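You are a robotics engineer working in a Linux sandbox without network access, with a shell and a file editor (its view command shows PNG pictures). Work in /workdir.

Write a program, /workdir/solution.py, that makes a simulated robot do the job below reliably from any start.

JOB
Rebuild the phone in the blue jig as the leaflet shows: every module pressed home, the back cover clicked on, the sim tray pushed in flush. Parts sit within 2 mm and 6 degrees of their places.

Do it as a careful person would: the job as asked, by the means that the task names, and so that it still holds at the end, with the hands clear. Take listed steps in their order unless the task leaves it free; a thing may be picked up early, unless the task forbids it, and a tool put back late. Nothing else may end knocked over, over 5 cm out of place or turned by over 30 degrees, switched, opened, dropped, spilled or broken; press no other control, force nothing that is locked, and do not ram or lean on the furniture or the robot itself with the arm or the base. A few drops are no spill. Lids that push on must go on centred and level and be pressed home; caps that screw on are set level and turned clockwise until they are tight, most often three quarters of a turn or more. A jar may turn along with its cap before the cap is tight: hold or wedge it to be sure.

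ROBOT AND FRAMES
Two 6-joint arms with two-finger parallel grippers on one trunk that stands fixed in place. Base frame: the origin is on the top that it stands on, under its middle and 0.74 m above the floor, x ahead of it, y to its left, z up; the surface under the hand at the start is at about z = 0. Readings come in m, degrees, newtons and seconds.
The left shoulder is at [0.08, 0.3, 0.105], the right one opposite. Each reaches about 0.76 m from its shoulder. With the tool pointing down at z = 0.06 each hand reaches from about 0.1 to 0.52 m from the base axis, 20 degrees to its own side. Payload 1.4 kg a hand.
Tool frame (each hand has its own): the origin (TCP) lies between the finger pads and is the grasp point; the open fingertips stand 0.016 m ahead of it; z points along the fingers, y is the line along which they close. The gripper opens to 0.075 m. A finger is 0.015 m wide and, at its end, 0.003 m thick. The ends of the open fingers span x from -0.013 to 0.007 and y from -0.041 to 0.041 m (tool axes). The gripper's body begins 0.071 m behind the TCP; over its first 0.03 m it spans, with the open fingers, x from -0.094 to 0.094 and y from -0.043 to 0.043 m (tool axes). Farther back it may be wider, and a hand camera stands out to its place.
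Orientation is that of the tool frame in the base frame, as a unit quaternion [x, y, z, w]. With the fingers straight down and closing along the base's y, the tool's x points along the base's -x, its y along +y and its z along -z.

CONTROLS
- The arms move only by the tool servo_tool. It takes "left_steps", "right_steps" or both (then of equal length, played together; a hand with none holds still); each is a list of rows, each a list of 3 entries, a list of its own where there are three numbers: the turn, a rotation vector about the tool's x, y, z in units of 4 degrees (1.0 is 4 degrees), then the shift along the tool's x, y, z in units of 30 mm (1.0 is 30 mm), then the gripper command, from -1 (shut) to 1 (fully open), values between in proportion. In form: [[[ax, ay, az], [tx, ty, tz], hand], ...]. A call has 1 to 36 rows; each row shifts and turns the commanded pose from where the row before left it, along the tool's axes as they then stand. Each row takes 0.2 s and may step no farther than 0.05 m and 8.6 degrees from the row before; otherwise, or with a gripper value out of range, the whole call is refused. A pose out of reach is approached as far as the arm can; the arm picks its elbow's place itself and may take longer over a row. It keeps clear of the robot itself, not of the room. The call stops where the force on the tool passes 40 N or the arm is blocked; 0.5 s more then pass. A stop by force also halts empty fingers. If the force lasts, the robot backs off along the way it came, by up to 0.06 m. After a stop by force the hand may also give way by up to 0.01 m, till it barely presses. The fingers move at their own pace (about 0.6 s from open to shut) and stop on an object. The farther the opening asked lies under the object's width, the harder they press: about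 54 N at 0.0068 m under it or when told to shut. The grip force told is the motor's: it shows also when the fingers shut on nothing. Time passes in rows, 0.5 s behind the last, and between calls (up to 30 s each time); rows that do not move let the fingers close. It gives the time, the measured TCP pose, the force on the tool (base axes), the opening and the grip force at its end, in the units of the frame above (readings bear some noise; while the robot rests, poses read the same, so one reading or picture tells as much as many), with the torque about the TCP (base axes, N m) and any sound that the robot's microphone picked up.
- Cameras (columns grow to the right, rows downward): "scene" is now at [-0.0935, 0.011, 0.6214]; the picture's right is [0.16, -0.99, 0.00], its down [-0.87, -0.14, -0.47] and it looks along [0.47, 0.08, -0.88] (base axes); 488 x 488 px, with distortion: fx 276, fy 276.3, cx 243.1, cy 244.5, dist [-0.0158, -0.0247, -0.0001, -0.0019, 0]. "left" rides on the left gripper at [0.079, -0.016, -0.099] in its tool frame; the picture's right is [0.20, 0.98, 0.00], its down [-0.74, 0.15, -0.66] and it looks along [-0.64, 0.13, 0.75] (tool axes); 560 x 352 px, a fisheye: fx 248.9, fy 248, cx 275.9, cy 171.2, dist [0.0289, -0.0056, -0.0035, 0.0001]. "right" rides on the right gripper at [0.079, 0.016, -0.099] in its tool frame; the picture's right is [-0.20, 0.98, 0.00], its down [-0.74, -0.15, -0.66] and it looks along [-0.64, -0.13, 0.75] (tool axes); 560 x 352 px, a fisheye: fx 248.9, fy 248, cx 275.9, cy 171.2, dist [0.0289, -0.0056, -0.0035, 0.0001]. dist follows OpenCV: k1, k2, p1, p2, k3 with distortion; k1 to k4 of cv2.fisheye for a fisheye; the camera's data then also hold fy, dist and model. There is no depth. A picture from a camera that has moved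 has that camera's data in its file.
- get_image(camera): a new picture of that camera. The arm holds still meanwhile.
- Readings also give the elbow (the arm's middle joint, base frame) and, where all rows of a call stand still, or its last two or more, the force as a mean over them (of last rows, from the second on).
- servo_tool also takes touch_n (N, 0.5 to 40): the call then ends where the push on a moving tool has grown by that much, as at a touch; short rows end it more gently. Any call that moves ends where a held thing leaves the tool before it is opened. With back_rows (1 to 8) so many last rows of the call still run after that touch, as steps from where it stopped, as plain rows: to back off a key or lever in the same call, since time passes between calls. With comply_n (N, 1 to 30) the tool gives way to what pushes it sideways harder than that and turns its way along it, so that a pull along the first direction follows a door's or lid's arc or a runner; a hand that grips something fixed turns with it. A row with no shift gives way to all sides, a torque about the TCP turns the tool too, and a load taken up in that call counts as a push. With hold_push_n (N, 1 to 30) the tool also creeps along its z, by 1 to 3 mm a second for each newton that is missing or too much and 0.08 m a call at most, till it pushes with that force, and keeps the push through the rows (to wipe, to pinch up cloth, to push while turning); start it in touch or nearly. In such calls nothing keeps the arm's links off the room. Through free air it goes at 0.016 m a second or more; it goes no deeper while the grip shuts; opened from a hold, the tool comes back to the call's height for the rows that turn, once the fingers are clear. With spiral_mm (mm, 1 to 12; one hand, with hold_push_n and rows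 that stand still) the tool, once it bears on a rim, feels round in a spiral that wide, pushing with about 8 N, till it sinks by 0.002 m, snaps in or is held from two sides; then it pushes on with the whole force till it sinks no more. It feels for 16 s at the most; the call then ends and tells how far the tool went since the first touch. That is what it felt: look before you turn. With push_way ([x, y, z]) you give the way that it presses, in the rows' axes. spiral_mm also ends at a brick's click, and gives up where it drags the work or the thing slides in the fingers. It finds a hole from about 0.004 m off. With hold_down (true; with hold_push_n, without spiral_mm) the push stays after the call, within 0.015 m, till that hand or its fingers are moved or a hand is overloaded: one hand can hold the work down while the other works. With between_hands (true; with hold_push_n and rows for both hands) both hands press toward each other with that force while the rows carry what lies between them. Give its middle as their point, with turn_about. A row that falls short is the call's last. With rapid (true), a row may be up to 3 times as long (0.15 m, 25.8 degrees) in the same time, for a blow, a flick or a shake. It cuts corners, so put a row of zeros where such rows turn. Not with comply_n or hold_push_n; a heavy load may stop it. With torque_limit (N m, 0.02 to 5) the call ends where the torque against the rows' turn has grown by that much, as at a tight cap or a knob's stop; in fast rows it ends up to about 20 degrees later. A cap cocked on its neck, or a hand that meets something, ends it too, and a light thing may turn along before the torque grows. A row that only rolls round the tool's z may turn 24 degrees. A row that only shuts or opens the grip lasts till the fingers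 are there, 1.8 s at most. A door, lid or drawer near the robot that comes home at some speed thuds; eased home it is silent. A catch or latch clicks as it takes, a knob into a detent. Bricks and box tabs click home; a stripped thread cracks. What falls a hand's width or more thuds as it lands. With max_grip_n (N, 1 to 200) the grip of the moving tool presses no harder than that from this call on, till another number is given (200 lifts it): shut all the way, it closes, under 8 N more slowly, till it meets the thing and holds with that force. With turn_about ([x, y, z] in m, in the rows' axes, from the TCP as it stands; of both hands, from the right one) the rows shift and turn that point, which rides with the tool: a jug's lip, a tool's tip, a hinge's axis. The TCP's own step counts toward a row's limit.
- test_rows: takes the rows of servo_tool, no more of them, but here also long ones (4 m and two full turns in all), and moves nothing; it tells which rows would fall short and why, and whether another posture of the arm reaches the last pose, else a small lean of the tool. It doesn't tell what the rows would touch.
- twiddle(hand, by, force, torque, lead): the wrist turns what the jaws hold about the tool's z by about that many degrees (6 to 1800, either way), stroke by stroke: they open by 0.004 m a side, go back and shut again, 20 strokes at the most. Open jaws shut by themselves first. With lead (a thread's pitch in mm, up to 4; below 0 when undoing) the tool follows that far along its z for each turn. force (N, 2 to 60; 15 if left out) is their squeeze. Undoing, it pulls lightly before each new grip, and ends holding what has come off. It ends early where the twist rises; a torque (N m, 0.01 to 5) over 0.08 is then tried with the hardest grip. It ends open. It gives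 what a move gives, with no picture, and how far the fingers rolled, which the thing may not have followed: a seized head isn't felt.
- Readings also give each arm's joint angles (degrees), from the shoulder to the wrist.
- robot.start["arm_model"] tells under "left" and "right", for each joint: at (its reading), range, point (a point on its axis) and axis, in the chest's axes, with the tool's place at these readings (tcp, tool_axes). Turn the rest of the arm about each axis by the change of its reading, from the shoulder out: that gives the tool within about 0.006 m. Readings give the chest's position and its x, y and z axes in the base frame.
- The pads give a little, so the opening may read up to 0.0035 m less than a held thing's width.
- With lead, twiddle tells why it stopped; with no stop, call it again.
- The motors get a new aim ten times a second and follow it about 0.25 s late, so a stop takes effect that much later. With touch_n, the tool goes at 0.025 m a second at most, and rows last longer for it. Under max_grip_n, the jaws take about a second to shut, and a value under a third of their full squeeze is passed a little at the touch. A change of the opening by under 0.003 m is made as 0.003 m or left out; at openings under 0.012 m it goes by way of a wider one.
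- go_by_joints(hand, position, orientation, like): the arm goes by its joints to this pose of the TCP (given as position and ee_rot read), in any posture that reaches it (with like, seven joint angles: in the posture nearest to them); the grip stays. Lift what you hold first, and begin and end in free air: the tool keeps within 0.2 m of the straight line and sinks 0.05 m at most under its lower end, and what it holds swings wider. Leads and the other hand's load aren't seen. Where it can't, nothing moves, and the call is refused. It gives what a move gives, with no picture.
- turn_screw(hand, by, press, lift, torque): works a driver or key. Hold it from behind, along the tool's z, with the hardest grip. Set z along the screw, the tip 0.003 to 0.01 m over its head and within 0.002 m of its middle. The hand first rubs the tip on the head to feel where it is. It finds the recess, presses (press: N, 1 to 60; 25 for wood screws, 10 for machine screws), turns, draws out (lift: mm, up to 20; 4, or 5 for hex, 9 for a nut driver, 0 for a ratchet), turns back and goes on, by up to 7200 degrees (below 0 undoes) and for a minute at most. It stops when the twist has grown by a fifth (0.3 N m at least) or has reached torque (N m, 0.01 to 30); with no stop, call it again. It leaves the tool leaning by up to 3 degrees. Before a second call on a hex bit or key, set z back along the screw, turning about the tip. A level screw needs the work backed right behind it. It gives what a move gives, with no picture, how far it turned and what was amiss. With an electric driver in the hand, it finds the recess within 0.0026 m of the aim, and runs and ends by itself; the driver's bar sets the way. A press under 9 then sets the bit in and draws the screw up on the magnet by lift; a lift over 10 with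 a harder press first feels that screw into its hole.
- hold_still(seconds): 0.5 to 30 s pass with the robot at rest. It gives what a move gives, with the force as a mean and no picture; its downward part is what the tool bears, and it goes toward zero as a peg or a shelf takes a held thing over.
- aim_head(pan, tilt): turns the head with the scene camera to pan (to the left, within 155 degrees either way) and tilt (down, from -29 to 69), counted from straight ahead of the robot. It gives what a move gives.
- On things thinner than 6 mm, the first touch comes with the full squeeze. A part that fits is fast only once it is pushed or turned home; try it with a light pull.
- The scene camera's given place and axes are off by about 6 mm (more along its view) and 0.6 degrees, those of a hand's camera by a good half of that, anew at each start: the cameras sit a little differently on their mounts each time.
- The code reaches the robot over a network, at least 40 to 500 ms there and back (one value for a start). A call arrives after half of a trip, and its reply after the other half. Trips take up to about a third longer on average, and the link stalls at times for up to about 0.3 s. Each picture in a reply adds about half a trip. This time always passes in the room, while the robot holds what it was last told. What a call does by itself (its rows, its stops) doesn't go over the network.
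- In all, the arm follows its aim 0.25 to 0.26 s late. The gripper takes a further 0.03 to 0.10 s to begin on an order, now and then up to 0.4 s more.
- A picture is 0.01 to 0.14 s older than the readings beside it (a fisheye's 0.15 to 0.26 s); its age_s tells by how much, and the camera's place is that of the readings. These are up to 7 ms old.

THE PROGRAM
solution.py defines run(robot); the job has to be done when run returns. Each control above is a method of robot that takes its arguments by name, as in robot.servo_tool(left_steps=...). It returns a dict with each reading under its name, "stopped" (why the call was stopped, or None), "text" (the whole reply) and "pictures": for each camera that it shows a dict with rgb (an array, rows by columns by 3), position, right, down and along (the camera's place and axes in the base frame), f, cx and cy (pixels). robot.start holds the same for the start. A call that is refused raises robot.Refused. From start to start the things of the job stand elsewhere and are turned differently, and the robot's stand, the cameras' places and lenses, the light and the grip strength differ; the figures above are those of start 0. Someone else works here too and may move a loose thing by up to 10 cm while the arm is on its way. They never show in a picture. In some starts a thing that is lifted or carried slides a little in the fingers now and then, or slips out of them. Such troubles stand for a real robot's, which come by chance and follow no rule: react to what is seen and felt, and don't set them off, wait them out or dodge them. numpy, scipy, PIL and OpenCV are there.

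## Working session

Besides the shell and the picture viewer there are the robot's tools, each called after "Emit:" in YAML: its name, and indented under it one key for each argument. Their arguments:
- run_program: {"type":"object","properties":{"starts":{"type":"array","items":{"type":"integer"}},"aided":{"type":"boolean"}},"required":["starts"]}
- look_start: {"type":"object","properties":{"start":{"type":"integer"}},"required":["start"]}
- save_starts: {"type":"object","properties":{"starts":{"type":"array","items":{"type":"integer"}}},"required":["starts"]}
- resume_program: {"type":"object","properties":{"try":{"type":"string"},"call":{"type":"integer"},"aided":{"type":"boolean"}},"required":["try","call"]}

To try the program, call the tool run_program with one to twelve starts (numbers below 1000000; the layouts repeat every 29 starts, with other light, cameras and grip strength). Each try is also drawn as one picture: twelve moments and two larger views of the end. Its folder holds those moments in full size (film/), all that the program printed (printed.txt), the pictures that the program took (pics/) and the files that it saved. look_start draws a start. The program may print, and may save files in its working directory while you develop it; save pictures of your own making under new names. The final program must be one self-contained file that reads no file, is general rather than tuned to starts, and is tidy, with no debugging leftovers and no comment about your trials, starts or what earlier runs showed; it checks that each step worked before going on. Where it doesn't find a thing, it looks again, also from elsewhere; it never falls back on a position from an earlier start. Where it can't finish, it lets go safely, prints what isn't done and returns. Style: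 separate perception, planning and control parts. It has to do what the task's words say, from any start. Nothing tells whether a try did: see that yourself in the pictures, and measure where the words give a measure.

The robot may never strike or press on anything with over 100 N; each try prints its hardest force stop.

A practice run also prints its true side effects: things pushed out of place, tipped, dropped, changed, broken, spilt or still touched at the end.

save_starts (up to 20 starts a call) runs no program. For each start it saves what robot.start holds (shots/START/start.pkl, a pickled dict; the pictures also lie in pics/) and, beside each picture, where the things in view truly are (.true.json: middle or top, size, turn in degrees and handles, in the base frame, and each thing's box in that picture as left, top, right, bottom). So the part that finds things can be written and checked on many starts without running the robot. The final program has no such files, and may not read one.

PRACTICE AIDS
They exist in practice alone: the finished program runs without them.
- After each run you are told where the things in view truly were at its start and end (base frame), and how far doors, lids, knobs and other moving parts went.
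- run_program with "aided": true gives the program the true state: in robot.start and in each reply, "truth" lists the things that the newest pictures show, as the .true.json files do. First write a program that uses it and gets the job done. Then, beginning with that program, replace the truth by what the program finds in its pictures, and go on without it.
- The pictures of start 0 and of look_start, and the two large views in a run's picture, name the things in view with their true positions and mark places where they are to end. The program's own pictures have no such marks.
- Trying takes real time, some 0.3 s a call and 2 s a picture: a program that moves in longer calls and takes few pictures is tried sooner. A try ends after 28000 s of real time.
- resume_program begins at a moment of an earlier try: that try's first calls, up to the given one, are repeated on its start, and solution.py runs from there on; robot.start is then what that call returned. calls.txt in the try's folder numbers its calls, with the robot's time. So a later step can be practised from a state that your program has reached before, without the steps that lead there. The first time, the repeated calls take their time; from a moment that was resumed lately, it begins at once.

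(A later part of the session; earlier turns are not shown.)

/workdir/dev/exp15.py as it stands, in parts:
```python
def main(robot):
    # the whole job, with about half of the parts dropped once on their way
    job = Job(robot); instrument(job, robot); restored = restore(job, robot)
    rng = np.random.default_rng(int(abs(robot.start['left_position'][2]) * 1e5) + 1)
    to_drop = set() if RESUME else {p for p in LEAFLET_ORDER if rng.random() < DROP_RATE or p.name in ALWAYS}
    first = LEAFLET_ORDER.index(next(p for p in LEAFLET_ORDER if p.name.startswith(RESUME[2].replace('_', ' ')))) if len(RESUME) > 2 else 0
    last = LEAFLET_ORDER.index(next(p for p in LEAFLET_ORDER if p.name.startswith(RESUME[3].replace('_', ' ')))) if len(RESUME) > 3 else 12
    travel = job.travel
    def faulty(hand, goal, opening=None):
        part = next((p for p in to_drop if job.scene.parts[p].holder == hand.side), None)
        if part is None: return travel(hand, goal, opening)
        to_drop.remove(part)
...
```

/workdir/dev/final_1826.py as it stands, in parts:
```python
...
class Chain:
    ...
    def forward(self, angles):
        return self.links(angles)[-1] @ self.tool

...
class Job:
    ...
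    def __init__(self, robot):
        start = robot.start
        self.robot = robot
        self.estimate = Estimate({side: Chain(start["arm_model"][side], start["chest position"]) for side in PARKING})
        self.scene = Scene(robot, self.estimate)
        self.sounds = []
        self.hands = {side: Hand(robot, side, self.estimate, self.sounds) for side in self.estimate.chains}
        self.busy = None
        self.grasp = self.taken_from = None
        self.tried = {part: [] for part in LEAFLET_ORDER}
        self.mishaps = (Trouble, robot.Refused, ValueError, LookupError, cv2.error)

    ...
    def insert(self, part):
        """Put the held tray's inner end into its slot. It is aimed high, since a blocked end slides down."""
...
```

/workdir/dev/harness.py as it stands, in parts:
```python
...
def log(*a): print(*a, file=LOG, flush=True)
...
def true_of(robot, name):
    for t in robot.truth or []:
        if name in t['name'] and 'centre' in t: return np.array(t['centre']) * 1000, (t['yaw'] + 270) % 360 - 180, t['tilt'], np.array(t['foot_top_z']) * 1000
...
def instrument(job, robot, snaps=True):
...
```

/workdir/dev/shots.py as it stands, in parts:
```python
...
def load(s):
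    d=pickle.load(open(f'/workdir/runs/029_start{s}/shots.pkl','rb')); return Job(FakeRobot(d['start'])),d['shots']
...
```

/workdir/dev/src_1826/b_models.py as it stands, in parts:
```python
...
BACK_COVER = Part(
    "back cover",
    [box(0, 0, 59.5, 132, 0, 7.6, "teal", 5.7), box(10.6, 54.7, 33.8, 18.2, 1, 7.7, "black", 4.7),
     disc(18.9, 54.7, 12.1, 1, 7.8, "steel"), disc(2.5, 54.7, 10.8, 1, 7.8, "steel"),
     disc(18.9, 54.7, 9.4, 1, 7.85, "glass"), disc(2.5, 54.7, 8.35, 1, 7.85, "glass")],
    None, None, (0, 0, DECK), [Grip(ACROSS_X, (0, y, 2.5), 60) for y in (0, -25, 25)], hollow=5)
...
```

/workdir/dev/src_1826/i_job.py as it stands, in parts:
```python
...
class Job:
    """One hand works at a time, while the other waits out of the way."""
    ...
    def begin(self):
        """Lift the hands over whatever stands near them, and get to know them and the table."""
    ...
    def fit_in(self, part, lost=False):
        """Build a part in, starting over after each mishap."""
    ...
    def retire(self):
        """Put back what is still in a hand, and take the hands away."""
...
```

```bash
cd /workdir && cat runs/054_start20/pics/603_left.json | tr -d '\n ' | cut -c1-500; echo; cat runs/054_start20/pics/605_left.json | tr -d '\n ' | cut -c1-300; echo; cat src/e_estimate.py; cat > dev/exp27.py <<'E'
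def main(robot):
    job = Job(robot); instrument(job, robot)
    try:
        job.begin()
        job.fit_in(BACK_COVER)
        log('RESULT', true_of(robot, 'back cover'), true_of(robot, 'phone frame'))
    except (Trouble, robot.Refused) as t:
        log('STOPPED', t); print('STOPPED', t)
    job.retire()
E
./build.sh exp27
```

```text
{"position":[0.4608,0.0887,0.1578],"right":[0.9729,0.1493,0.1763],"down":[-0.0629,-0.5632,0.8239],"along":[0.2223,-0.8127,-0.5385],"f":248.9,"cx":275.9,"cy":171.2,"fy":248.0,"dist":[0.0289,-0.0056,-0.0035,0.0001],"model":"fisheye","age_s":0.214}

{"position":[0.4763,0.0903,0.1345],"right":[0.9708,0.1605,0.1783],"down":[-0.0558,-0.5717,0.8186],"along":[0.2333,-0.8046,-0.546],"f":248.9,"cx":275.9,"cy":171.2,"fy":248.0,"dist":[0.0289,-0.0056,-0.0035,0.0001],"model":"fisheye","age_s":0.198}



# ----------------------------------------------------------------------------
# Perception: where the arms and the fixtures truly are.
# ----------------------------------------------------------------------------

class Chain:
    """The joints of one arm, as the robot describes them. Works on stacks of angles."""

    ELBOW_UP = (0, 20, 95, 65, 90, 0)

    def __init__(self, model, chest):
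        self.used = np.linalg.norm(model["axis"], axis=1) > 0.5
        self.at, self.limits = (np.array(model[key], float)[self.used] for key in ("at", "range"))
        self.points = (np.array(model["point"])[self.used] + chest) * 1000
        self.axes = np.array(model["axis"])[self.used]
        self.axes /= np.linalg.norm(self.axes, axis=1, keepdims=True)
        self.screws = np.zeros((6, 4, 4))
        self.screws[:, :3, :3] = np.cross(np.eye(3), self.axes[:, None])
        self.screws[:, :3, 3] = np.cross(self.points, self.axes)
        self.tool = np.eye(4)
        self.tool[:3, :3] = Rotation.from_matrix(np.transpose(model["tool_axes"])).as_matrix()
        self.tool[:3, 3] = np.add(model["tcp"], chest) * 1000
        self.roll_centre = pose(carry(inverse(self.tool), self.points[5]) * (1, 1, 0))

    def links(self, angles):
        frames = [np.broadcast_to(np.eye(4), np.shape(angles)[:-1] + (4, 4))]
        for screw, turn in zip(self.screws, np.moveaxis(np.radians(angles - self.at), -1, 0)[..., None, None]):
            frames.append(frames[-1] @ (np.eye(4) + np.sin(turn) * screw + (1 - np.cos(turn)) * (screw @ screw)))
        return frames

    def forward(self, angles):
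        return self.links(angles)[-1] @ self.tool

    def wrist(self, angles):
        return (self.links(angles)[4] @ [*self.points[4], 1])[..., :3]

    def solve(self, goals, seed=None):
        """Angles that put the tool at the goals, limits aside; nan where there are none."""
        shape, goals = np.shape(goals)[:-2], np.reshape(goals, (-1, 4, 4))
        angles = np.zeros((len(goals), 6)) + (self.ELBOW_UP if seed is None else seed)
        if seed is None:
            reach = goals[:, :3, 3] - self.points[0]
            angles[:, 0] = self.axes[0, 2] * np.degrees(np.arctan2(reach[:, 1], reach[:, 0]))
            left = turn_of(np.linalg.inv(self.forward(angles)) @ goals)
            angles[:, 5] = left @ self.tool[:3, :3].T @ self.axes[5]
        for _ in range(20):
            frames = self.links(angles)
            tool = frames[-1] @ self.tool
            error = np.c_[goals[:, :3, 3] - tool[:, :3, 3], turn_of(goals @ np.linalg.inv(tool))]
            if abs(error).max() < 1e-4:
                break
            columns = []
            for frame, point, axis in zip(frames, self.points, self.axes):
                axis, lever = frame[:, :3, :3] @ axis, tool[:, :3, 3] - (frame @ [*point, 1])[:, :3]
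                columns.append(np.c_[np.radians(np.cross(axis, lever)), axis])
            slope = np.stack(columns, 1)
            normal = slope @ slope.transpose(0, 2, 1) + 1e-4 * np.eye(6)
            step = np.linalg.solve(normal, slope @ error[..., None])[..., 0]
            angles += step / np.maximum(abs(step).max(1, keepdims=True) / 25, 1)
        angles[abs(error).max(1) > 0.05] = np.nan
        return wrap(angles).reshape(shape + (6,))

    def room(self, angles):
        """Degrees to the nearest joint limit."""
        return np.nan_to_num(np.minimum(angles - self.limits[:, 0], self.limits[:, 1] - angles).min(-1), nan=-180)


class Estimate:
    """Kalman filter over the arms' errors and the fixtures' places. An arm has joint
    offsets, a shifted foot, a shifted tip, and play that changes with each move."""

    ARM_DOUBT = np.r_[[1.5] * 3, [2.5] * 3, 3, 3, 3, 0.8, 0.8, 0.3, 1.5, 1.5, 1.5, 0.4, 0.4, 0.4]
    PLAY = np.array([0.5, 0.5, 0.3, 0.18, 0.18, 0.18])
    MOST_SURPRISE = 8.0

    def __init__(self, chains):
        self.chains = chains
        things = [*FIXTURES, *(part.name for part in LEAFLET_ORDER)]
        sizes = {**dict.fromkeys(chains, 24), **dict.fromkeys(things, 4)}
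        ends = np.cumsum(list(sizes.values()))
        self.slots = {name: np.arange(end - size, end) for (name, size), end in zip(sizes.items(), ends)}
        self.state = np.zeros(ends[-1])
        doubts = np.r_[np.tile(np.r_[self.ARM_DOUBT, self.PLAY], len(chains)), np.ones(4 * len(things))]
        self.covariance = np.diag(doubts ** 2)

    def put(self, fixture, place, doubt=10.0):
        """Start anew with a fixture at a place that is known to some mm."""
        slot = self.slots[fixture]
        self.state[slot] = place[0, 3], place[1, 3], 0, yaw_of(place)
        self.covariance[slot] = self.covariance[:, slot] = 0
        self.covariance[slot, slot] = np.square([doubt, doubt, 0.3, 2.5])

    def place(self, fixture, state=None):
        return flat_pose(*(self.state if state is None else state)[self.slots[fixture]])

    def _errors(self, side, state=None):
        offsets, foot, tip, play = (self.state if state is None else state)[self.slots[side]].reshape(4, 6)
        base = pose(self.chains[side].points[0])
        return offsets, base @ pose(foot[:3], foot[3:]) @ inverse(base), TIP_IN_TOOL @ pose(*(tip + play).reshape(2, 3))

    def tip(self, side, angles, state=None):
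        """True pose of the fingertips at these joint readings."""
        offsets, foot, tip = self._errors(side, state)
        return foot @ self.chains[side].forward(angles + offsets) @ tip

    def angles(self, side, tips):
        """Joint readings at which the fingertips truly are at these poses."""
        offsets, foot, tip = self._errors(side)
        return self.chains[side].solve(inverse(foot) @ np.asarray(tips) @ inverse(tip)) - offsets

    def stir(self, side, distance):
        """A move of this length renews the play, the more the longer it is."""
        play, kept = self.slots[side][-6:], np.exp(-(distance / 40) ** 2)
        self.state[play] *= kept
        self.covariance[play] *= kept
        self.covariance[:, play] *= kept
        self.covariance[play, play] += max(1 - kept ** 2, 0.5) * self.PLAY ** 2

    def _linearise(self, side, angles, fixture, seen):
        def misfit(state):
            return twist_of(inverse(self.tip(side, angles, state)) @ self.place(fixture, state) @ seen)
        error, slope = misfit(self.state), np.zeros((6, len(self.state)))
        for index in np.r_[self.slots[side], self.slots[fixture]]:
            slope[:, index] = (misfit(self.state + 0.01 * (np.arange(len(self.state)) == index)) - error) / 0.01
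        return error, slope

    def doubt(self, side, angles, fixture):
        """Standard deviations of the tip's shift and turn relative to a fixture."""
        _, slope = self._linearise(side, angles, fixture, inverse(self.place(fixture)) @ self.tip(side, angles))
        return np.sqrt(np.diag(slope @ self.covariance @ slope.T))

    def observe(self, side, angles, fixture, seen, noise):
        """Take in the tip's pose in a fixture's frame, with its covariance in the tip's axes.
        A pose far from the expected one means that the fixture has moved."""
        error, slope = self._linearise(side, angles, fixture, seen)
        surprise = np.sqrt(error @ np.linalg.solve(slope @ self.covariance @ slope.T + noise, error))
        self.surprise = surprise  # dev
        if surprise > self.MOST_SURPRISE:
            self.put(fixture, self.place(fixture))
        before = self.state.copy()
        for _ in range(2):
            error, slope = self._linearise(side, angles, fixture, seen)
            error += slope @ (before - self.state)
            gain = self.covariance @ slope.T @ np.linalg.inv(slope @ self.covariance @ slope.T + noise)
            self.state = before - gain @ error
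        self.covariance -= gain @ slope @ self.covariance
        self.covariance = (self.covariance + self.covariance.T) / 2
```

Emit:
run_program:
  starts: [20]
  aided: true

```text
start 20: the program ran to its end; ended at 424 s after 168 calls; force stops 0; side effects: none; picture: runs/055_start20/film.png
truly, at the start (base frame, m): earpiece middle [0.301, 0.188, 0.017], turned -116.0 degrees; vibration motor middle [0.42, -0.17, 0.017], turned -98.0 degrees; phone battery middle [0.364, -0.137, 0.017], turned -98.0 degrees; loaded sim tray middle [0.237, 0.19, 0.015], turned -116.0 degrees; main board middle [0.22, 0.263, 0.016], turned -116.0 degrees; shield plate middle [0.186, 0.215, 0.015], turned -116.0 degrees; radio shield middle [0.284, 0.154, 0.015], turned -116.0 degrees; large camera middle [0.279, 0.241, 0.018], turned -116.0 degrees; small camera middle [0.317, 0.223, 0.018], turned -116.0 degrees; port board middle [0.356, -0.202, 0.016], turned -98.0 degrees; loudspeaker middle [0.415, -0.21, 0.017], turned -98.0 degrees; link strip middle [0.467, -0.171, 0.017], turned -98.0 degrees; back cover middle [0.466, 0.056, 0.004], turned -91.0 degrees; thumb nut middle [0.418, 0.39, 0.015], turned 90.0 degrees; beeper middle [0.362, 0.394, 0.014], turned -90.0 degrees; coin battery middle [0.332, 0.394, 0.016], turned -90.0 degrees
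truly, at the end (base frame, m): vibration motor middle [0.42, -0.17, 0.017], turned -98.0 degrees; phone battery middle [0.364, -0.137, 0.017], turned -98.0 degrees; loaded sim tray middle [0.237, 0.19, 0.015], turned -116.0 degrees; main board middle [0.22, 0.263, 0.016], turned -116.0 degrees; shield plate middle [0.186, 0.215, 0.015], turned -116.0 degrees; radio shield middle [0.284, 0.154, 0.015], turned -116.0 degrees; port board middle [0.356, -0.202, 0.016], turned -98.0 degrees; loudspeaker middle [0.415, -0.21, 0.017], turned -98.0 degrees; link strip middle [0.467, -0.171, 0.017], turned -98.0 degrees; back cover middle [0.465, 0.054, 0.004], turned -92.0 degrees; socket clamp middle [0.272, 0.408, 0.016], turned -90.0 degrees; coin battery middle [0.332, 0.394, 0.016], turned -90.0 degrees; board rest middle [0.247, 0.216, 0.008], turned -116.0 degrees; beeper middle [0.362, 0.394, 0.014], turned -90.0 degrees; chip rest middle [0.308, 0.44, 0.01], turned -90.0 degrees; flash drive middle [0.324, 0.458, 0.016], turned -90.0 degrees
Trouble with the back cover: the back cover is not where it was
Trouble with the back cover: the back cover is not where it was
Trouble with the back cover: something is in the left hand's way
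Trouble with the back cover: the jig is not where it was
Trouble with the back cover: the jig is not where it was
Trouble with the back cover: the back cover is not where it was
Trouble with the back cover: the back cover is not where it was
Trouble with the back cover: the back cover is not where it was
Trouble with the back cover: the back cover is not where it was
Trouble with the back cover: the back cover is not where it was
STOPPED the back cover is still not in after 10 attempts
```

```bash
cd /workdir; cut -c1-210 runs/055_start20/log.txt | grep -v "^afar" | sed -n 1,75p
```

```text
== @0 begin wall 1
   #1 servo left rows 10  t=3.8 F=[1.1, 0.1, 0.0] op=75.0 gf=0.1 
   #2 servo right rows 10  t=7.1 F=[1.6, 0.3, 0.1] op=75.0 gf=0.0 
== @2 survey wall 9
   #3 picture 1 scene
== @3 fit_in back cover wall 16
== @3 fetch back cover wall 16
== @3 choose back cover  wall 16
   #4 test every row is in reach
== @4 pick back cover left yaw -90 pitch 10 cost 15.2 wall 20
   #5 servo left rows 18  t=17.9 F=[-4.1, 2.0, -2.8] op=75.0 gf=0.0 
   #6 picture 2 left
L2 bac m0.86 s4.9 jump [-36.7  28.1 -35.2] tip [ 5.6  4.2 23. ] TRUE [466.  56.   4.] -1 tilt 0
   #7 servo left rows 2  t=20.4 F=[2.2, -1.3, 1.3] op=75.0 gf=0.2 
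   #8 picture 3 left
L3 bac m0.40 s4.9 jump [0. 0. 0.] tip [-27.1  18.7  14.9] TRUE [466.  56.   4.] -1 tilt 0
   #9 picture 4 left
L4 bac m0.42 s4.9 jump [0. 0. 0.] tip [-27.1  18.7  14.9] TRUE [466.  56.   4.] -1 tilt 0
TROUBLE back cover the back cover is not where it was
== @9 recover back cover wall 33
== @9 survey wall 33
   #10 servo left rows 5  t=23.9 F=[-1.8, 2.0, -1.5] op=75.0 gf=0.0 
   #11 servo left rows 17  t=28.2 F=[1.5, 0.7, 2.1] op=75.0 gf=0.1 
   #12 picture 5 scene
== @12 find back cover  wall 42
   #13 test every row is in reach
   #14 servo left rows 15  t=35.3 F=[-1.3, 1.2, -1.1] op=75.0 gf=0.1 
   #15 picture 6 left
search [(np.float64(2.18), array([458.,  53.,   4.]), 2, 0), (np.float64(1.65), array([458.,  53.,   4.]), 0, 180), (np.float64(1.65), array([458.,  53.,   4.]), 0, 180), (np.float64(1.36), array([459.,  33.,  
== @15 confirm back cover  wall 66
   #16 test every row is in reach
   #17 servo left rows 3  t=46.2 F=[0.5, -1.0, 0.1] op=75.0 gf=0.1 
   #18 picture 7 left
confirm [(np.float64(2.15), array([456.,  55.,   4.]), 1, 0), (np.float64(2.15), array([456.,  55.,   4.]), 1, 0), (np.float64(1.62), array([457.,  34.,   4.]), -179, 0), (np.float64(1.59), array([456.,  55.,  
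NOTE back cover back cover [456.  55.   4.] 1 tilt 0 TRUE (array([466.,  56.,   4.]), -1.0, 0, array([0., 8.]))
== @18 fetch back cover wall 94
== @18 choose back cover  wall 94
   #19 test every row is in reach
== @19 pick back cover left yaw -90 pitch 0 cost 6.9 wall 106
   #20 servo left rows 27  t=62.8 F=[-7.0, 5.5, -3.4] op=75.0 gf=0.1 
   #21 picture 8 left
L8 bac m0.91 s22.5 jump [10.7  6.  11.9] tip [ 12.8 -21.5  63.1] TRUE [466.  56.   4.] -1 tilt 0
   #22 servo left rows 3  t=65.3 F=[5.9, -4.0, 1.3] op=75.0 gf=0.1 
   #23 picture 9 left
L9 bac m0.41 s22.5 jump [0. 0. 0.] tip [-9.3  7.  10.4] TRUE [466.  56.   4.] -1 tilt 0
   #24 picture 10 left
L10 bac m0.39 s22.5 jump [0. 0. 0.] tip [-9.3  7.  10.4] TRUE [466.  56.   4.] -1 tilt 0
TROUBLE back cover the back cover is not where it was
== @24 recover back cover wall 131
== @24 survey wall 131
   #25 servo left rows 6  t=69.1 F=[-4.5, 3.7, -3.1] op=75.0 gf=0.0 
   #26 servo left rows 18  t=73.6 F=[-0.4, -0.2, -0.1] op=75.0 gf=0.0 
   #27 picture 11 scene
== @27 find back cover  wall 147
   #28 test every row is in reach
   #29 servo left rows 15  t=80.3 F=[-2.8, 1.1, -0.2] op=75.0 gf=0.0 
   #30 picture 12 left
search [(np.float64(2.17), array([446.,  65.,   4.]), 4, 0), (np.float64(1.62), array([447.,  45.,   4.]), 0, 180), (np.float64(1.62), array([447.,  45.,   4.]), -177, 0), (np.float64(1.59), array([446.,  65., 
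== @30 confirm back cover  wall 170
   #31 test every row is in reach
   #32 servo left rows 3  t=91.5 F=[1.6, -0.5, 0.5] op=75.0 gf=0.0 
   #33 picture 13 left
confirm [(np.float64(2.12), array([446.,  65.,   4.]), 3, 0), (np.float64(2.12), array([446.,  65.,   4.]), 3, 0), (np.float64(1.6), array([447.,  45.,   4.]), -177, 0), (np.float64(1.55), array([447.,  45.,   
NOTE back cover back cover [446.  65.   4.] 3 tilt 0 TRUE (array([466.,  56.,   4.]), -1.0, 0, array([0., 8.]))
== @33 fetch back cover wall 198
== @33 choose back cover  wall 198
   #34 test every row is in reach
== @34 pick back cover left yaw -90 pitch 0 cost 5.6 wall 211
   #35 servo left rows 27  t=108.3 F=[-0.7, 1.5, -1.2] op=75.0 gf=0.1 
   #36 picture 14 left
L14 bac m0.86 s17.5 jump [1.8 0.9 6.2] tip [-19.6  -9.8  60.1] TRUE [466.  56.   4.] -1 tilt 0
   #37 servo left rows 3  t=111.2 F=[-2.0, 1.1, 0.0] op=75.0 gf=0.1 
   #38 picture 15 left
L15 bac m0.53 s7.8 jump [-0.5  2.1  2.2] tip [-3.6 -2.7 12.5] TRUE [466.  56.   4.] -1 tilt 0
   #39 servo left rows 3  t=113.5 F=[-0.2, 0.3, -0.2] op=75.0 gf=0.2 
```

```bash
cd /workdir && ls runs/055_start20/pics | grep png | head -20 | tr '\n' ' '; python - <<'E'
import cv2, numpy as np, glob
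d='runs/055_start20/'
L=[cv2.imread(d+'L%03d.png'%n) for n in (2,3,8,9)]
L=[cv2.resize(a,(int(a.shape[1]*330/a.shape[0]),330)) for a in L]
w=max(a.shape[1] for a in L); L=[np.pad(a,((0,0),(0,w-a.shape[1]),(0,0))) for a in L]
top=np.vstack([np.hstack(L[:2]),np.hstack(L[2:])])
P=sorted(glob.glob(d+'pics/*left.png'))
ims=[cv2.imread(p) for p in (P[1],P[2],P[6],P[7])]; print(P[1],P[2],P[6],P[7])
g=np.vstack([np.hstack(ims[:2]),np.hstack(ims[2:])])
W=max(g.shape[1],top.shape[1])
cv2.imwrite('/tmp/a.png',np.vstack([np.pad(a,((0,0),(0,W-a.shape[1]),(0,0))) for a in (top,g)]))
E
ls runs/054_start20/film
```

```text
000_left.png 000_right.png 000_scene.png 004_scene.png 008_left.png 011_left.png 012_left.png 016_scene.png 020_left.png 024_left.png 029_left.png 031_left.png 032_left.png 036_scene.png 040_left.png 044_left.png 049_left.png 051_left.png 062_scene.png 065_left.png runs/055_start20/pics/008_left.png runs/055_start20/pics/011_left.png runs/055_start20/pics/029_left.png runs/055_start20/pics/031_left.png
00_0s.png
01_30s.png
02_66s.png
03_101s.png
04_145s.png
05_199s.png
06_249s.png
07_350s.png
08_486s.png
09_607s.png
10_714s.png
11_838s.png
```

View /tmp/a.png

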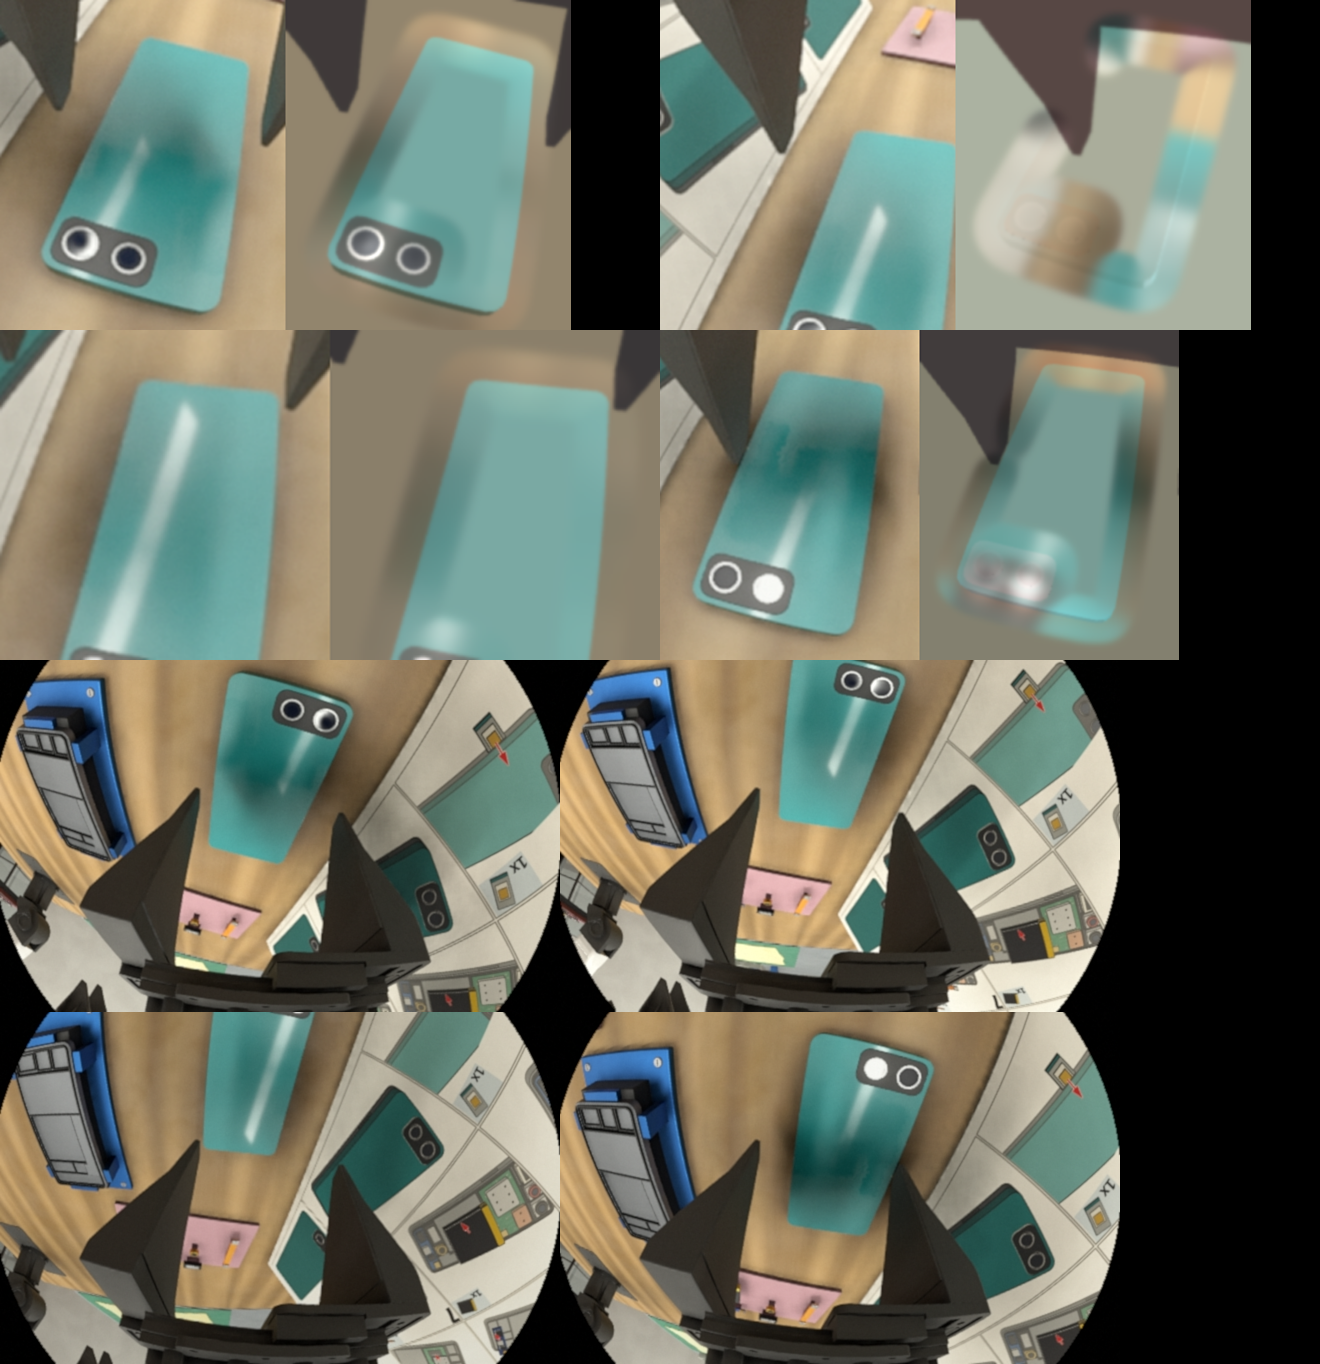

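```bash
cd /workdir && OMP_NUM_THREADS=1 python - <<'E'
import pickle, numpy as np, sys
np.set_printoptions(suppress=True, linewidth=200, precision=1)
sys.path.insert(0,'.')
src=open('dev/final_1826.py').read(); G={}; exec(src,G)
d=pickle.load(open('runs/055_start20/rec.pkl','rb'))
st=d['start']; ch=G['Chain'](st['arm_model']['left'],st['chest position'])
print(ch.limits.T); print(ch.points); 
for n in (4,6,19,21,34,36,38):
    name,k,r=d['rec'][n]
    print(n+1,name,np.array(r['left_position'])*1000,np.array(r['left_joint angles']),r['left_force'], r['text'][-160:].replace('\n',' ') if 'reach' in r['text'] else '')
for p in (2,3,8,9,14,15):
    L=d['looks'][p]; print(p,L['angles'],L['tip'][:3,3], ch.forward(L['angles'])[:3,3], L['place'][:3,3])
E
```

```text
[[-148.  -88.    2.  -88.    2. -118.]
 [ 173.  118.  175.   88.  178.  118.]]
[[ 60.  300.1  64.2]
 [ 80.  300.  105.1]
 [194.  299.2 343.2]
 [446.3 297.7 343.8]
 [484.2 297.5 269. ]
 [444.  297.6 234.5]]
5 servo_tool [483.   26.3  73.9] [ 34.2  50.6   0.   43.1  73.1  81.7 -55.6] [-4.1, 2.0, -2.8] 
7 servo_tool [452.1  38.8  62.5] [ 35.6  41.9   0.   60.8  66.4  82.9 -56.8] [2.2, -1.3, 1.3] 
20 servo_tool [471.4   6.5 100. ] [ 39.8  49.2   0.   40.8  74.4  91.1 -52.8] [-7.0, 5.5, -3.4] 
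22 servo_tool [454.2  31.3  44.3] [ 38.7  48.7   0.   53.6  70.3  90.3 -54.4] [5.9, -4.0, 1.3] 
35 servo_tool [440.   18.5  89.9] [ 40.8  45.6   0.   48.7  76.   90.3 -52.5] [-0.7, 1.5, -1.2] 
37 servo_tool [459.2  26.   40.9] [ 38.7  50.3   0.   51.4  70.3  89.9 -54. ] [-2.0, 1.1, 0.0] 
39 servo_tool [462.4  28.   33.5] [ 38.3  49.8   0.   54.   67.6  89.9 -54.3] [-0.2, 0.3, -0.2] 
2 [ 34.1  50.6  43.1  73.1  81.6 -55.5] [448.6  50.5  23. ] [483.6  27.3  73.9] [443.   46.3  -0. ]
3 [ 35.5  42.   60.6  66.6  82.8 -56.7] [416.   65.2  14.9] [452.7  39.7  62.5] [443.   46.3  -0. ]
8 [ 39.7  49.3  40.5  74.5  91.1 -52.8] [478.1  53.   60.5] [472.1   7.4 100. ] [464.2  73.9  -2.6]
9 [ 38.8  48.7  53.6  70.3  90.4 -54.3] [454.5  80.4   7.8] [453.6  30.4  44.3] [464.2  73.9  -2.6]
14 [ 40.7  45.6  48.7  76.   90.3 -52.5] [446.7  65.   57.8] [440.6  19.4  89.9] [465.7  75.8  -2.3]
15 [ 38.7  50.3  51.5  70.2  90.  -54. ] [462.8  77.7   9.8] [459.   25.7  40.9] [466.3  80.6  -2.7]
```

```bash
cd /workdir && ls shots | tr '\n' ' ' | cut -c1-900; echo; cat dev/t65.py | head -50
```

```text
0 1 10 11 12 13 14 15 16 17 18 19 2 3 4 5 6 7 8 9 

from core import *
import pickle
class FakeRobot:
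    Refused=RuntimeError
    def __init__(s,start): s.start=start
def job_at(run,call=None):
    d=pickle.load(open(f'/workdir/runs/{run}/states.pkl','rb')); job=Job(FakeRobot(d['start'])); d=d['states'][call if call is not None else sorted(d['states'])[3]]
    job.estimate.state[:]=d['state']; job.estimate.covariance[:]=d['cov']; job.scene.from_afar=d['afar']; job.scene.charts=d.get('charts') or [d['room']]
    for k,h in d['hands'].items(): vars(job.hands[k]).update(h)
    job.scene.parts.update({p:Whereabouts(**d['parts'][p.name]) for p in LEAFLET_ORDER})
    return job
if __name__=='__main__':
    rng=np.random.default_rng(0)
    for part in LEAFLET_ORDER:
        job=job_at(sys.argv[1]); S=job.scene
        for lie in part.lies[1:3]:
            seat=job.seat(part)
            while True:
                xy=seat[:2,3]+rng.normal(0,70,2); place=flat_pose(*xy,0,rng.random()*360)@lie
                if S.relief(part)(carry(place,part.skin)).max()==0 and xy[0]>150: break
            S.note(part,place); t=time.time(); L=list(islice(turnovers(S,part,[],seat[:3,3]),3))
            for g,tip in L[:1]:
                P=place@g.pose; rel=tip@inverse(g.pose)
                print(part.name[:10].ljust(10),'%3.0f'%tilt_of(lie),xy.round(),g.side,'pitch %.0f'%-np.degrees(np.arcsin(P[2,0])),'z %.1f'%P[2,3],'spare %.1f'%g.spare,'| tip',tip[:3,3].round(),'pitch %.0f roll %.0f'%tuple(-np.degrees(np.arcsin(tip[2,:2]))),'tilt %.0f fall %.0f'%(tilt_of(rel),carry(rel,part.skin)[:,2].min()),'%.1fs'%(time.time()-t))
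            if not L: print(part.name,tilt_of(lie),xy,'NONE')
```

```bash
cd /workdir && OMP_NUM_THREADS=1 python - <<'E'
import pickle, numpy as np, sys
np.set_printoptions(suppress=True, linewidth=200, precision=1)
d=pickle.load(open('runs/055_start20/rec.pkl','rb'))
for n in (4,5,6,7,8,19,20,21,22,23):
    name,k,r=d['rec'][n]
    p=r.get('pictures',{}).get('left')
    print(n+1,name,r.get('clock'),np.array(r.get('left_position',0))*1000,r.get('left_joint angles'),r.get('left_force'),r.get('left_torque'), p and (np.array(p['position'])*1000,p['age_s']))
for t in d['rec'][5][2]['truth']+d['start']['truth']:
    if 'leaflet' in t['name']: print(t)
E
sed -n 75,140p runs/055_start20/log.txt | grep -E "servo|^L|TROUB|pick|MISS" | cut -c1-150; ls runs/055_start20/film
```

```text
5 servo_tool 17.9 [483.   26.3  73.9] [34.2, 50.6, 0.0, 43.1, 73.1, 81.7, -55.6] [-4.1, 2.0, -2.8] [-0.33, -0.45, 0.03] None
6 get_image None 0 None None None (array([460.4, 127.7, 148.8]), 0.194)
7 servo_tool 20.4 [452.1  38.8  62.5] [35.6, 41.9, 0.0, 60.8, 66.4, 82.9, -56.8] [2.2, -1.3, 1.3] [0.01, 0.04, -0.01] None
8 get_image None 0 None None None (array([435.2, 135.2, 140.5]), 0.195)
9 get_image None 0 None None None (array([434.4, 135.7, 139. ]), 0.21)
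20 servo_tool 62.8 [471.4   6.5 100. ] [39.8, 49.2, 0.0, 40.8, 74.4, 91.1, -52.8] [-7.0, 5.5, -3.4] [-0.18, -0.19, -0.02] None
21 get_image None 0 None None None (array([439.9,  99.9, 181.1]), 0.194)
22 servo_tool 65.3 [454.2  31.3  44.3] [38.7, 48.7, 0.0, 53.6, 70.3, 90.3, -54.4] [5.9, -4.0, 1.3] [0.06, 0.03, 0.05] None
23 get_image None 0 None None None (array([432.3, 118.3, 134.6]), 0.185)
24 get_image None 0 None None None (array([432.3, 118.4, 134.6]), 0.203)
{'name': 'phone leaflet', 'centre': [0.624, -0.011, 0.133], 'size': [0.42, 0.193, 0.265], 'yaw': -91.0, 'tilt': 0, 'foot_top_z': [0.0, 0.265]}
   #29 servo left rows 15  t=80.3 F=[-2.8, 1.1, -0.2] op=75.0 gf=0.0 
   #32 servo left rows 3  t=91.5 F=[1.6, -0.5, 0.5] op=75.0 gf=0.0 
== @34 pick back cover left yaw -90 pitch 0 cost 5.6 wall 211
   #35 servo left rows 27  t=108.3 F=[-0.7, 1.5, -1.2] op=75.0 gf=0.1 
L14 bac m0.86 s17.5 jump [1.8 0.9 6.2] tip [-19.6  -9.8  60.1] TRUE [466.  56.   4.] -1 tilt 0
   #37 servo left rows 3  t=111.2 F=[-2.0, 1.1, 0.0] op=75.0 gf=0.1 
L15 bac m0.53 s7.8 jump [-0.5  2.1  2.2] tip [-3.6 -2.7 12.5] TRUE [466.  56.   4.] -1 tilt 0
   #39 servo left rows 3  t=113.5 F=[-0.2, 0.3, -0.2] op=75.0 gf=0.2 
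MISS 1 [1.1 2.2]
   #40 servo left rows 2  t=114.8 F=[-4.0, 2.5, -2.0] op=75.0 gf=0.0 
MISS 2 [0.8 2.6]
   #41 servo left rows 2  t=116.0 F=[-7.2, 4.6, -2.4] op=75.0 gf=0.0 
   #42 servo left rows 2  t=117.2 F=[-2.7, 1.3, -0.8] op=75.0 gf=0.0 
   #43 servo left rows 2  t=118.5 F=[0.7, -1.0, -0.2] op=75.0 gf=0.0 
   #44 servo left rows 2  t=119.7 F=[4.1, -3.5, 0.8] op=75.0 gf=0.0 
MISS 6 [1.5 4.9]
TROUBLE back cover something is in the left hand's way
   #45 servo left rows 6  t=121.7 F=[-6.3, 4.2, -3.9] op=75.0 gf=0.1 
   #46 servo left rows 18  t=126.1 F=[-0.1, -0.5, 0.3] op=75.0 gf=0.0 
   #49 servo left rows 15  t=133.0 F=[5.7, -1.9, 2.0] op=75.0 gf=0.1 
   #52 servo left rows 3  t=144.2 F=[6.6, -1.8, 1.4] op=75.0 gf=0.1 
== @54 pick back cover left yaw -90 pitch 20 cost 28.8 wall 309
   #55 servo left rows 28  t=161.2 F=[-1.0, 1.1, -1.1] op=75.0 gf=0.0 
L19 bac m0.90 s11.6 jump [ 2.7 -9.6  5.3] tip [-21.9 -42.2  56.6] TRUE [466.  56.   4.] -1 tilt 0
   #57 servo left rows 3  t=163.8 F=[-3.1, 1.9, -0.8] op=75.0 gf=0.0 
L20 bac m0.87 s7.8 jump [-0.2 -2.   2.5] tip [ -2.9 -23.3  14.8] TRUE [466.  56.   4.] -1 tilt 0
   #59 servo left rows 3  t=166.0 F=[0.5, 0.3, 1.6] op=74.8 gf=0.1 
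00_0s.png
01_20s.png
02_45s.png
03_74s.png
04_108s.png
05_133s.png
06_164s.png
07_204s.png
08_242s.png
09_297s.png
10_354s.png
11_424s.png
```

```bash
cd /workdir && python - <<'E'
import cv2, numpy as np, glob
fs=sorted(glob.glob('runs/055_start20/film/*.png'))
ims=[cv2.imread(f) for f in fs]+[cv2.imread('runs/054_start20/film/11_838s.png')]
print(ims[0].shape)
h,w=ims[0].shape[:2]
cr=[cv2.resize(a[int(.18*h):int(.62*h),int(.25*w):int(.75*w)],(420,370),interpolation=cv2.INTER_CUBIC) for a in ims[1:]]
cv2.imwrite('/tmp/a.png',np.vstack([np.hstack(cr[i:i+4]) for i in (0,4,8)]))
E
```

```text
(400, 640, 3)
```

View /tmp/a.png

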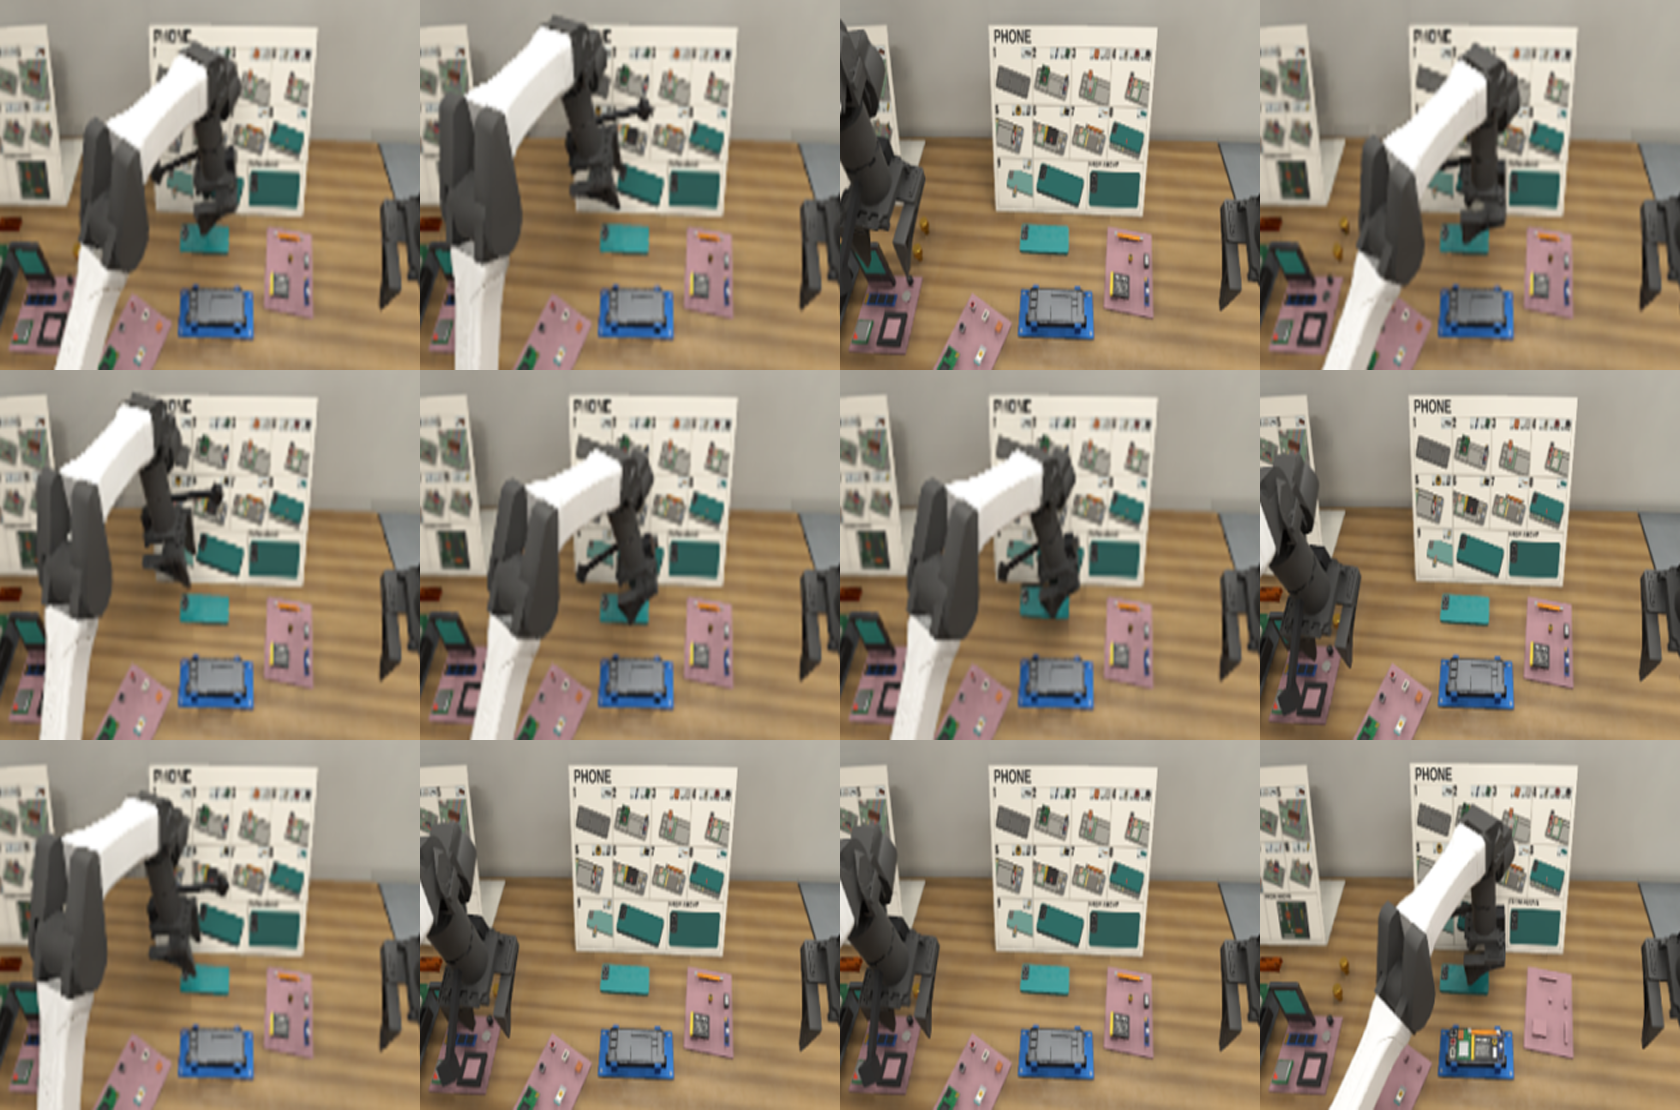

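```bash
cd /workdir && cat > dev/t100.py <<'E'
import pickle, numpy as np, sys, glob
np.set_printoptions(suppress=True, linewidth=200, precision=1)
G={}; exec(open('/workdir/dev/final_1826.py').read(),G)
from scipy.spatial.transform import Rotation as R
def tool(r,s):
    T=np.eye(4); T[:3,:3]=R.from_quat(r[s+'_ee_rot']).as_matrix(); T[:3,3]=np.array(r[s+'_position'])*1000; return T
allv=[]
for run in sys.argv[1:]:
    d=pickle.load(open(run+'/rec.pkl','rb')); st=d['start']; last=st
    M={s:np.linalg.inv(tool(st,s))@G['camera_pose'](st['pictures'][s]) for s in ('left','right')}
    out=[]
    for n,(name,k,r) in enumerate(d['rec'],1):
        if name=='servo_tool': last=r; rows=len(list(k.values())[0])
        if name=='get_image' and k['camera']!='scene':
            s=k['camera']; T=G['camera_pose'](r['pictures'][s])@np.linalg.inv(M[s]); e=T[:3,3]-tool(last,s)[:3,3]
            out.append((np.linalg.norm(e),n,last[s+'_joint angles'][3],rows,*e))
    out=np.array(out); allv.append(out)
    print(run[-12:],len(out),'pct',np.percentile(out[:,0],[50,90,99]),'worst',[tuple(o[:4].round(1).tolist()) for o in out[np.argsort(-out[:,0])[:4]]])
    if len(sys.argv)==2: print(out[:16])
a=np.vstack(allv)
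for lo,hi in ((0,50),(50,60),(60,70),(70,85),(85,110),(110,180)):
    m=(a[:,2]>=lo)&(a[:,2]<hi)
    if m.any(): print(lo,hi,m.sum(),np.percentile(a[m,0],[50,90,99,100]))
E
OMP_NUM_THREADS=1 python dev/t100.py runs/055_start20; OMP_NUM_THREADS=1 timeout 100 python dev/t100.py $(ls -d runs/046_* | head -6)
```

```text
/055_start20 44 pct [2.2 2.9 4.5] worst [(4.5, 8.0, 60.8, 2.0), (4.4, 9.0, 60.8, 2.0), (3.4, 6.0, 43.1, 18.0), (3.1, 24.0, 53.6, 3.0)]
[[ 3.4  6.  43.1 18.   3.   1.3 -0.7]
 [ 4.5  8.  60.8  2.   3.8 -1.9 -1.4]
 [ 4.4  9.  60.8  2.   2.7 -1.2 -3.3]
 [ 1.9 15.  71.7 15.   0.3 -1.9  0. ]
 [ 1.7 18.  78.7  3.   0.6 -1.6  0.1]
 [ 2.6 21.  40.8 27.   2.5  0.1  0.3]
 [ 3.  23.  53.6  3.   0.3  1.7 -2.5]
 [ 3.1 24.  53.6  3.   0.3  1.8 -2.5]
 [ 1.5 30.  65.5 15.   0.4 -1.4  0.4]
 [ 1.8 33.  78.2  3.   0.4 -1.8 -0.2]
 [ 2.3 36.  48.7 27.   2.3  0.2 -0.2]
 [ 2.  38.  51.4  3.   2.   0.1 -0. ]
 [ 1.9 50.  65.2 15.   0.2 -1.9 -0.1]
 [ 2.2 53.  78.8  3.  -0.3 -2.1 -0.5]
 [ 2.3 56.  66.3 28.   2.3 -0.1 -0.1]
 [ 2.1 58.  71.3  3.   2.1 -0.2 -0.4]]
0 50 3 [2.6 3.2 3.4 3.4]
50 60 3 [3.  3.1 3.1 3.1]
60 70 16 [2.2 3.4 4.5 4.5]
70 85 18 [2.1 2.5 2.5 2.5]
85 110 4 [2.2 2.4 2.4 2.4]
046_start232 145 pct [0.5 1.7 2.5] worst [(2.6, 466.0, 123.0, 27.0), (2.5, 174.0, 136.5, 28.0), (2.5, 322.0, 115.8, 27.0), (2.4, 517.0, 136.2, 27.0)]
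046_start233 169 pct [0.6 1.7 2. ] worst [(2.2, 598.0, 101.7, 21.0), (2.0, 235.0, 82.2, 16.0), (2.0, 606.0, 51.4, 20.0), (1.9, 684.0, 77.8, 4.0)]
046_start234 144 pct [0.6 1.6 1.9] worst [(1.9, 527.0, 84.2, 21.0), (1.9, 402.0, 72.8, 2.0), (1.9, 596.0, 64.2, 2.0), (1.8, 511.0, 78.3, 15.0)]
046_start235 152 pct [0.4 1.2 2.1] worst [(2.6, 542.0, 99.4, 21.0), (2.1, 228.0, 78.8, 15.0), (2.0, 536.0, 78.4, 15.0), (1.9, 559.0, 65.5, 14.0)]
046_start236 153 pct [0.6 1.6 2.4] worst [(2.6, 580.0, 87.5, 27.0), (2.5, 427.0, 86.7, 27.0), (2.2, 507.0, 96.8, 27.0), (2.2, 583.0, 97.3, 3.0)]
046_start237 157 pct [0.7 2.  2.9] worst [(3.3, 450.0, 78.9, 16.0), (3.0, 562.0, 120.0, 27.0), (2.7, 456.0, 91.7, 21.0), (2.7, 519.0, 91.6, 21.0)]
0 50 6 [1.4 1.7 1.8 1.8]
50 60 29 [1.5 1.7 1.9 2. ]
60 70 100 [1.3 1.8 1.9 2.3]
70 85 209 [0.7 1.8 2.5 3.3]
85 110 336 [0.4 1.4 2.5 2.7]
110 180 240 [0.5 1.4 2.5 3. ]
```

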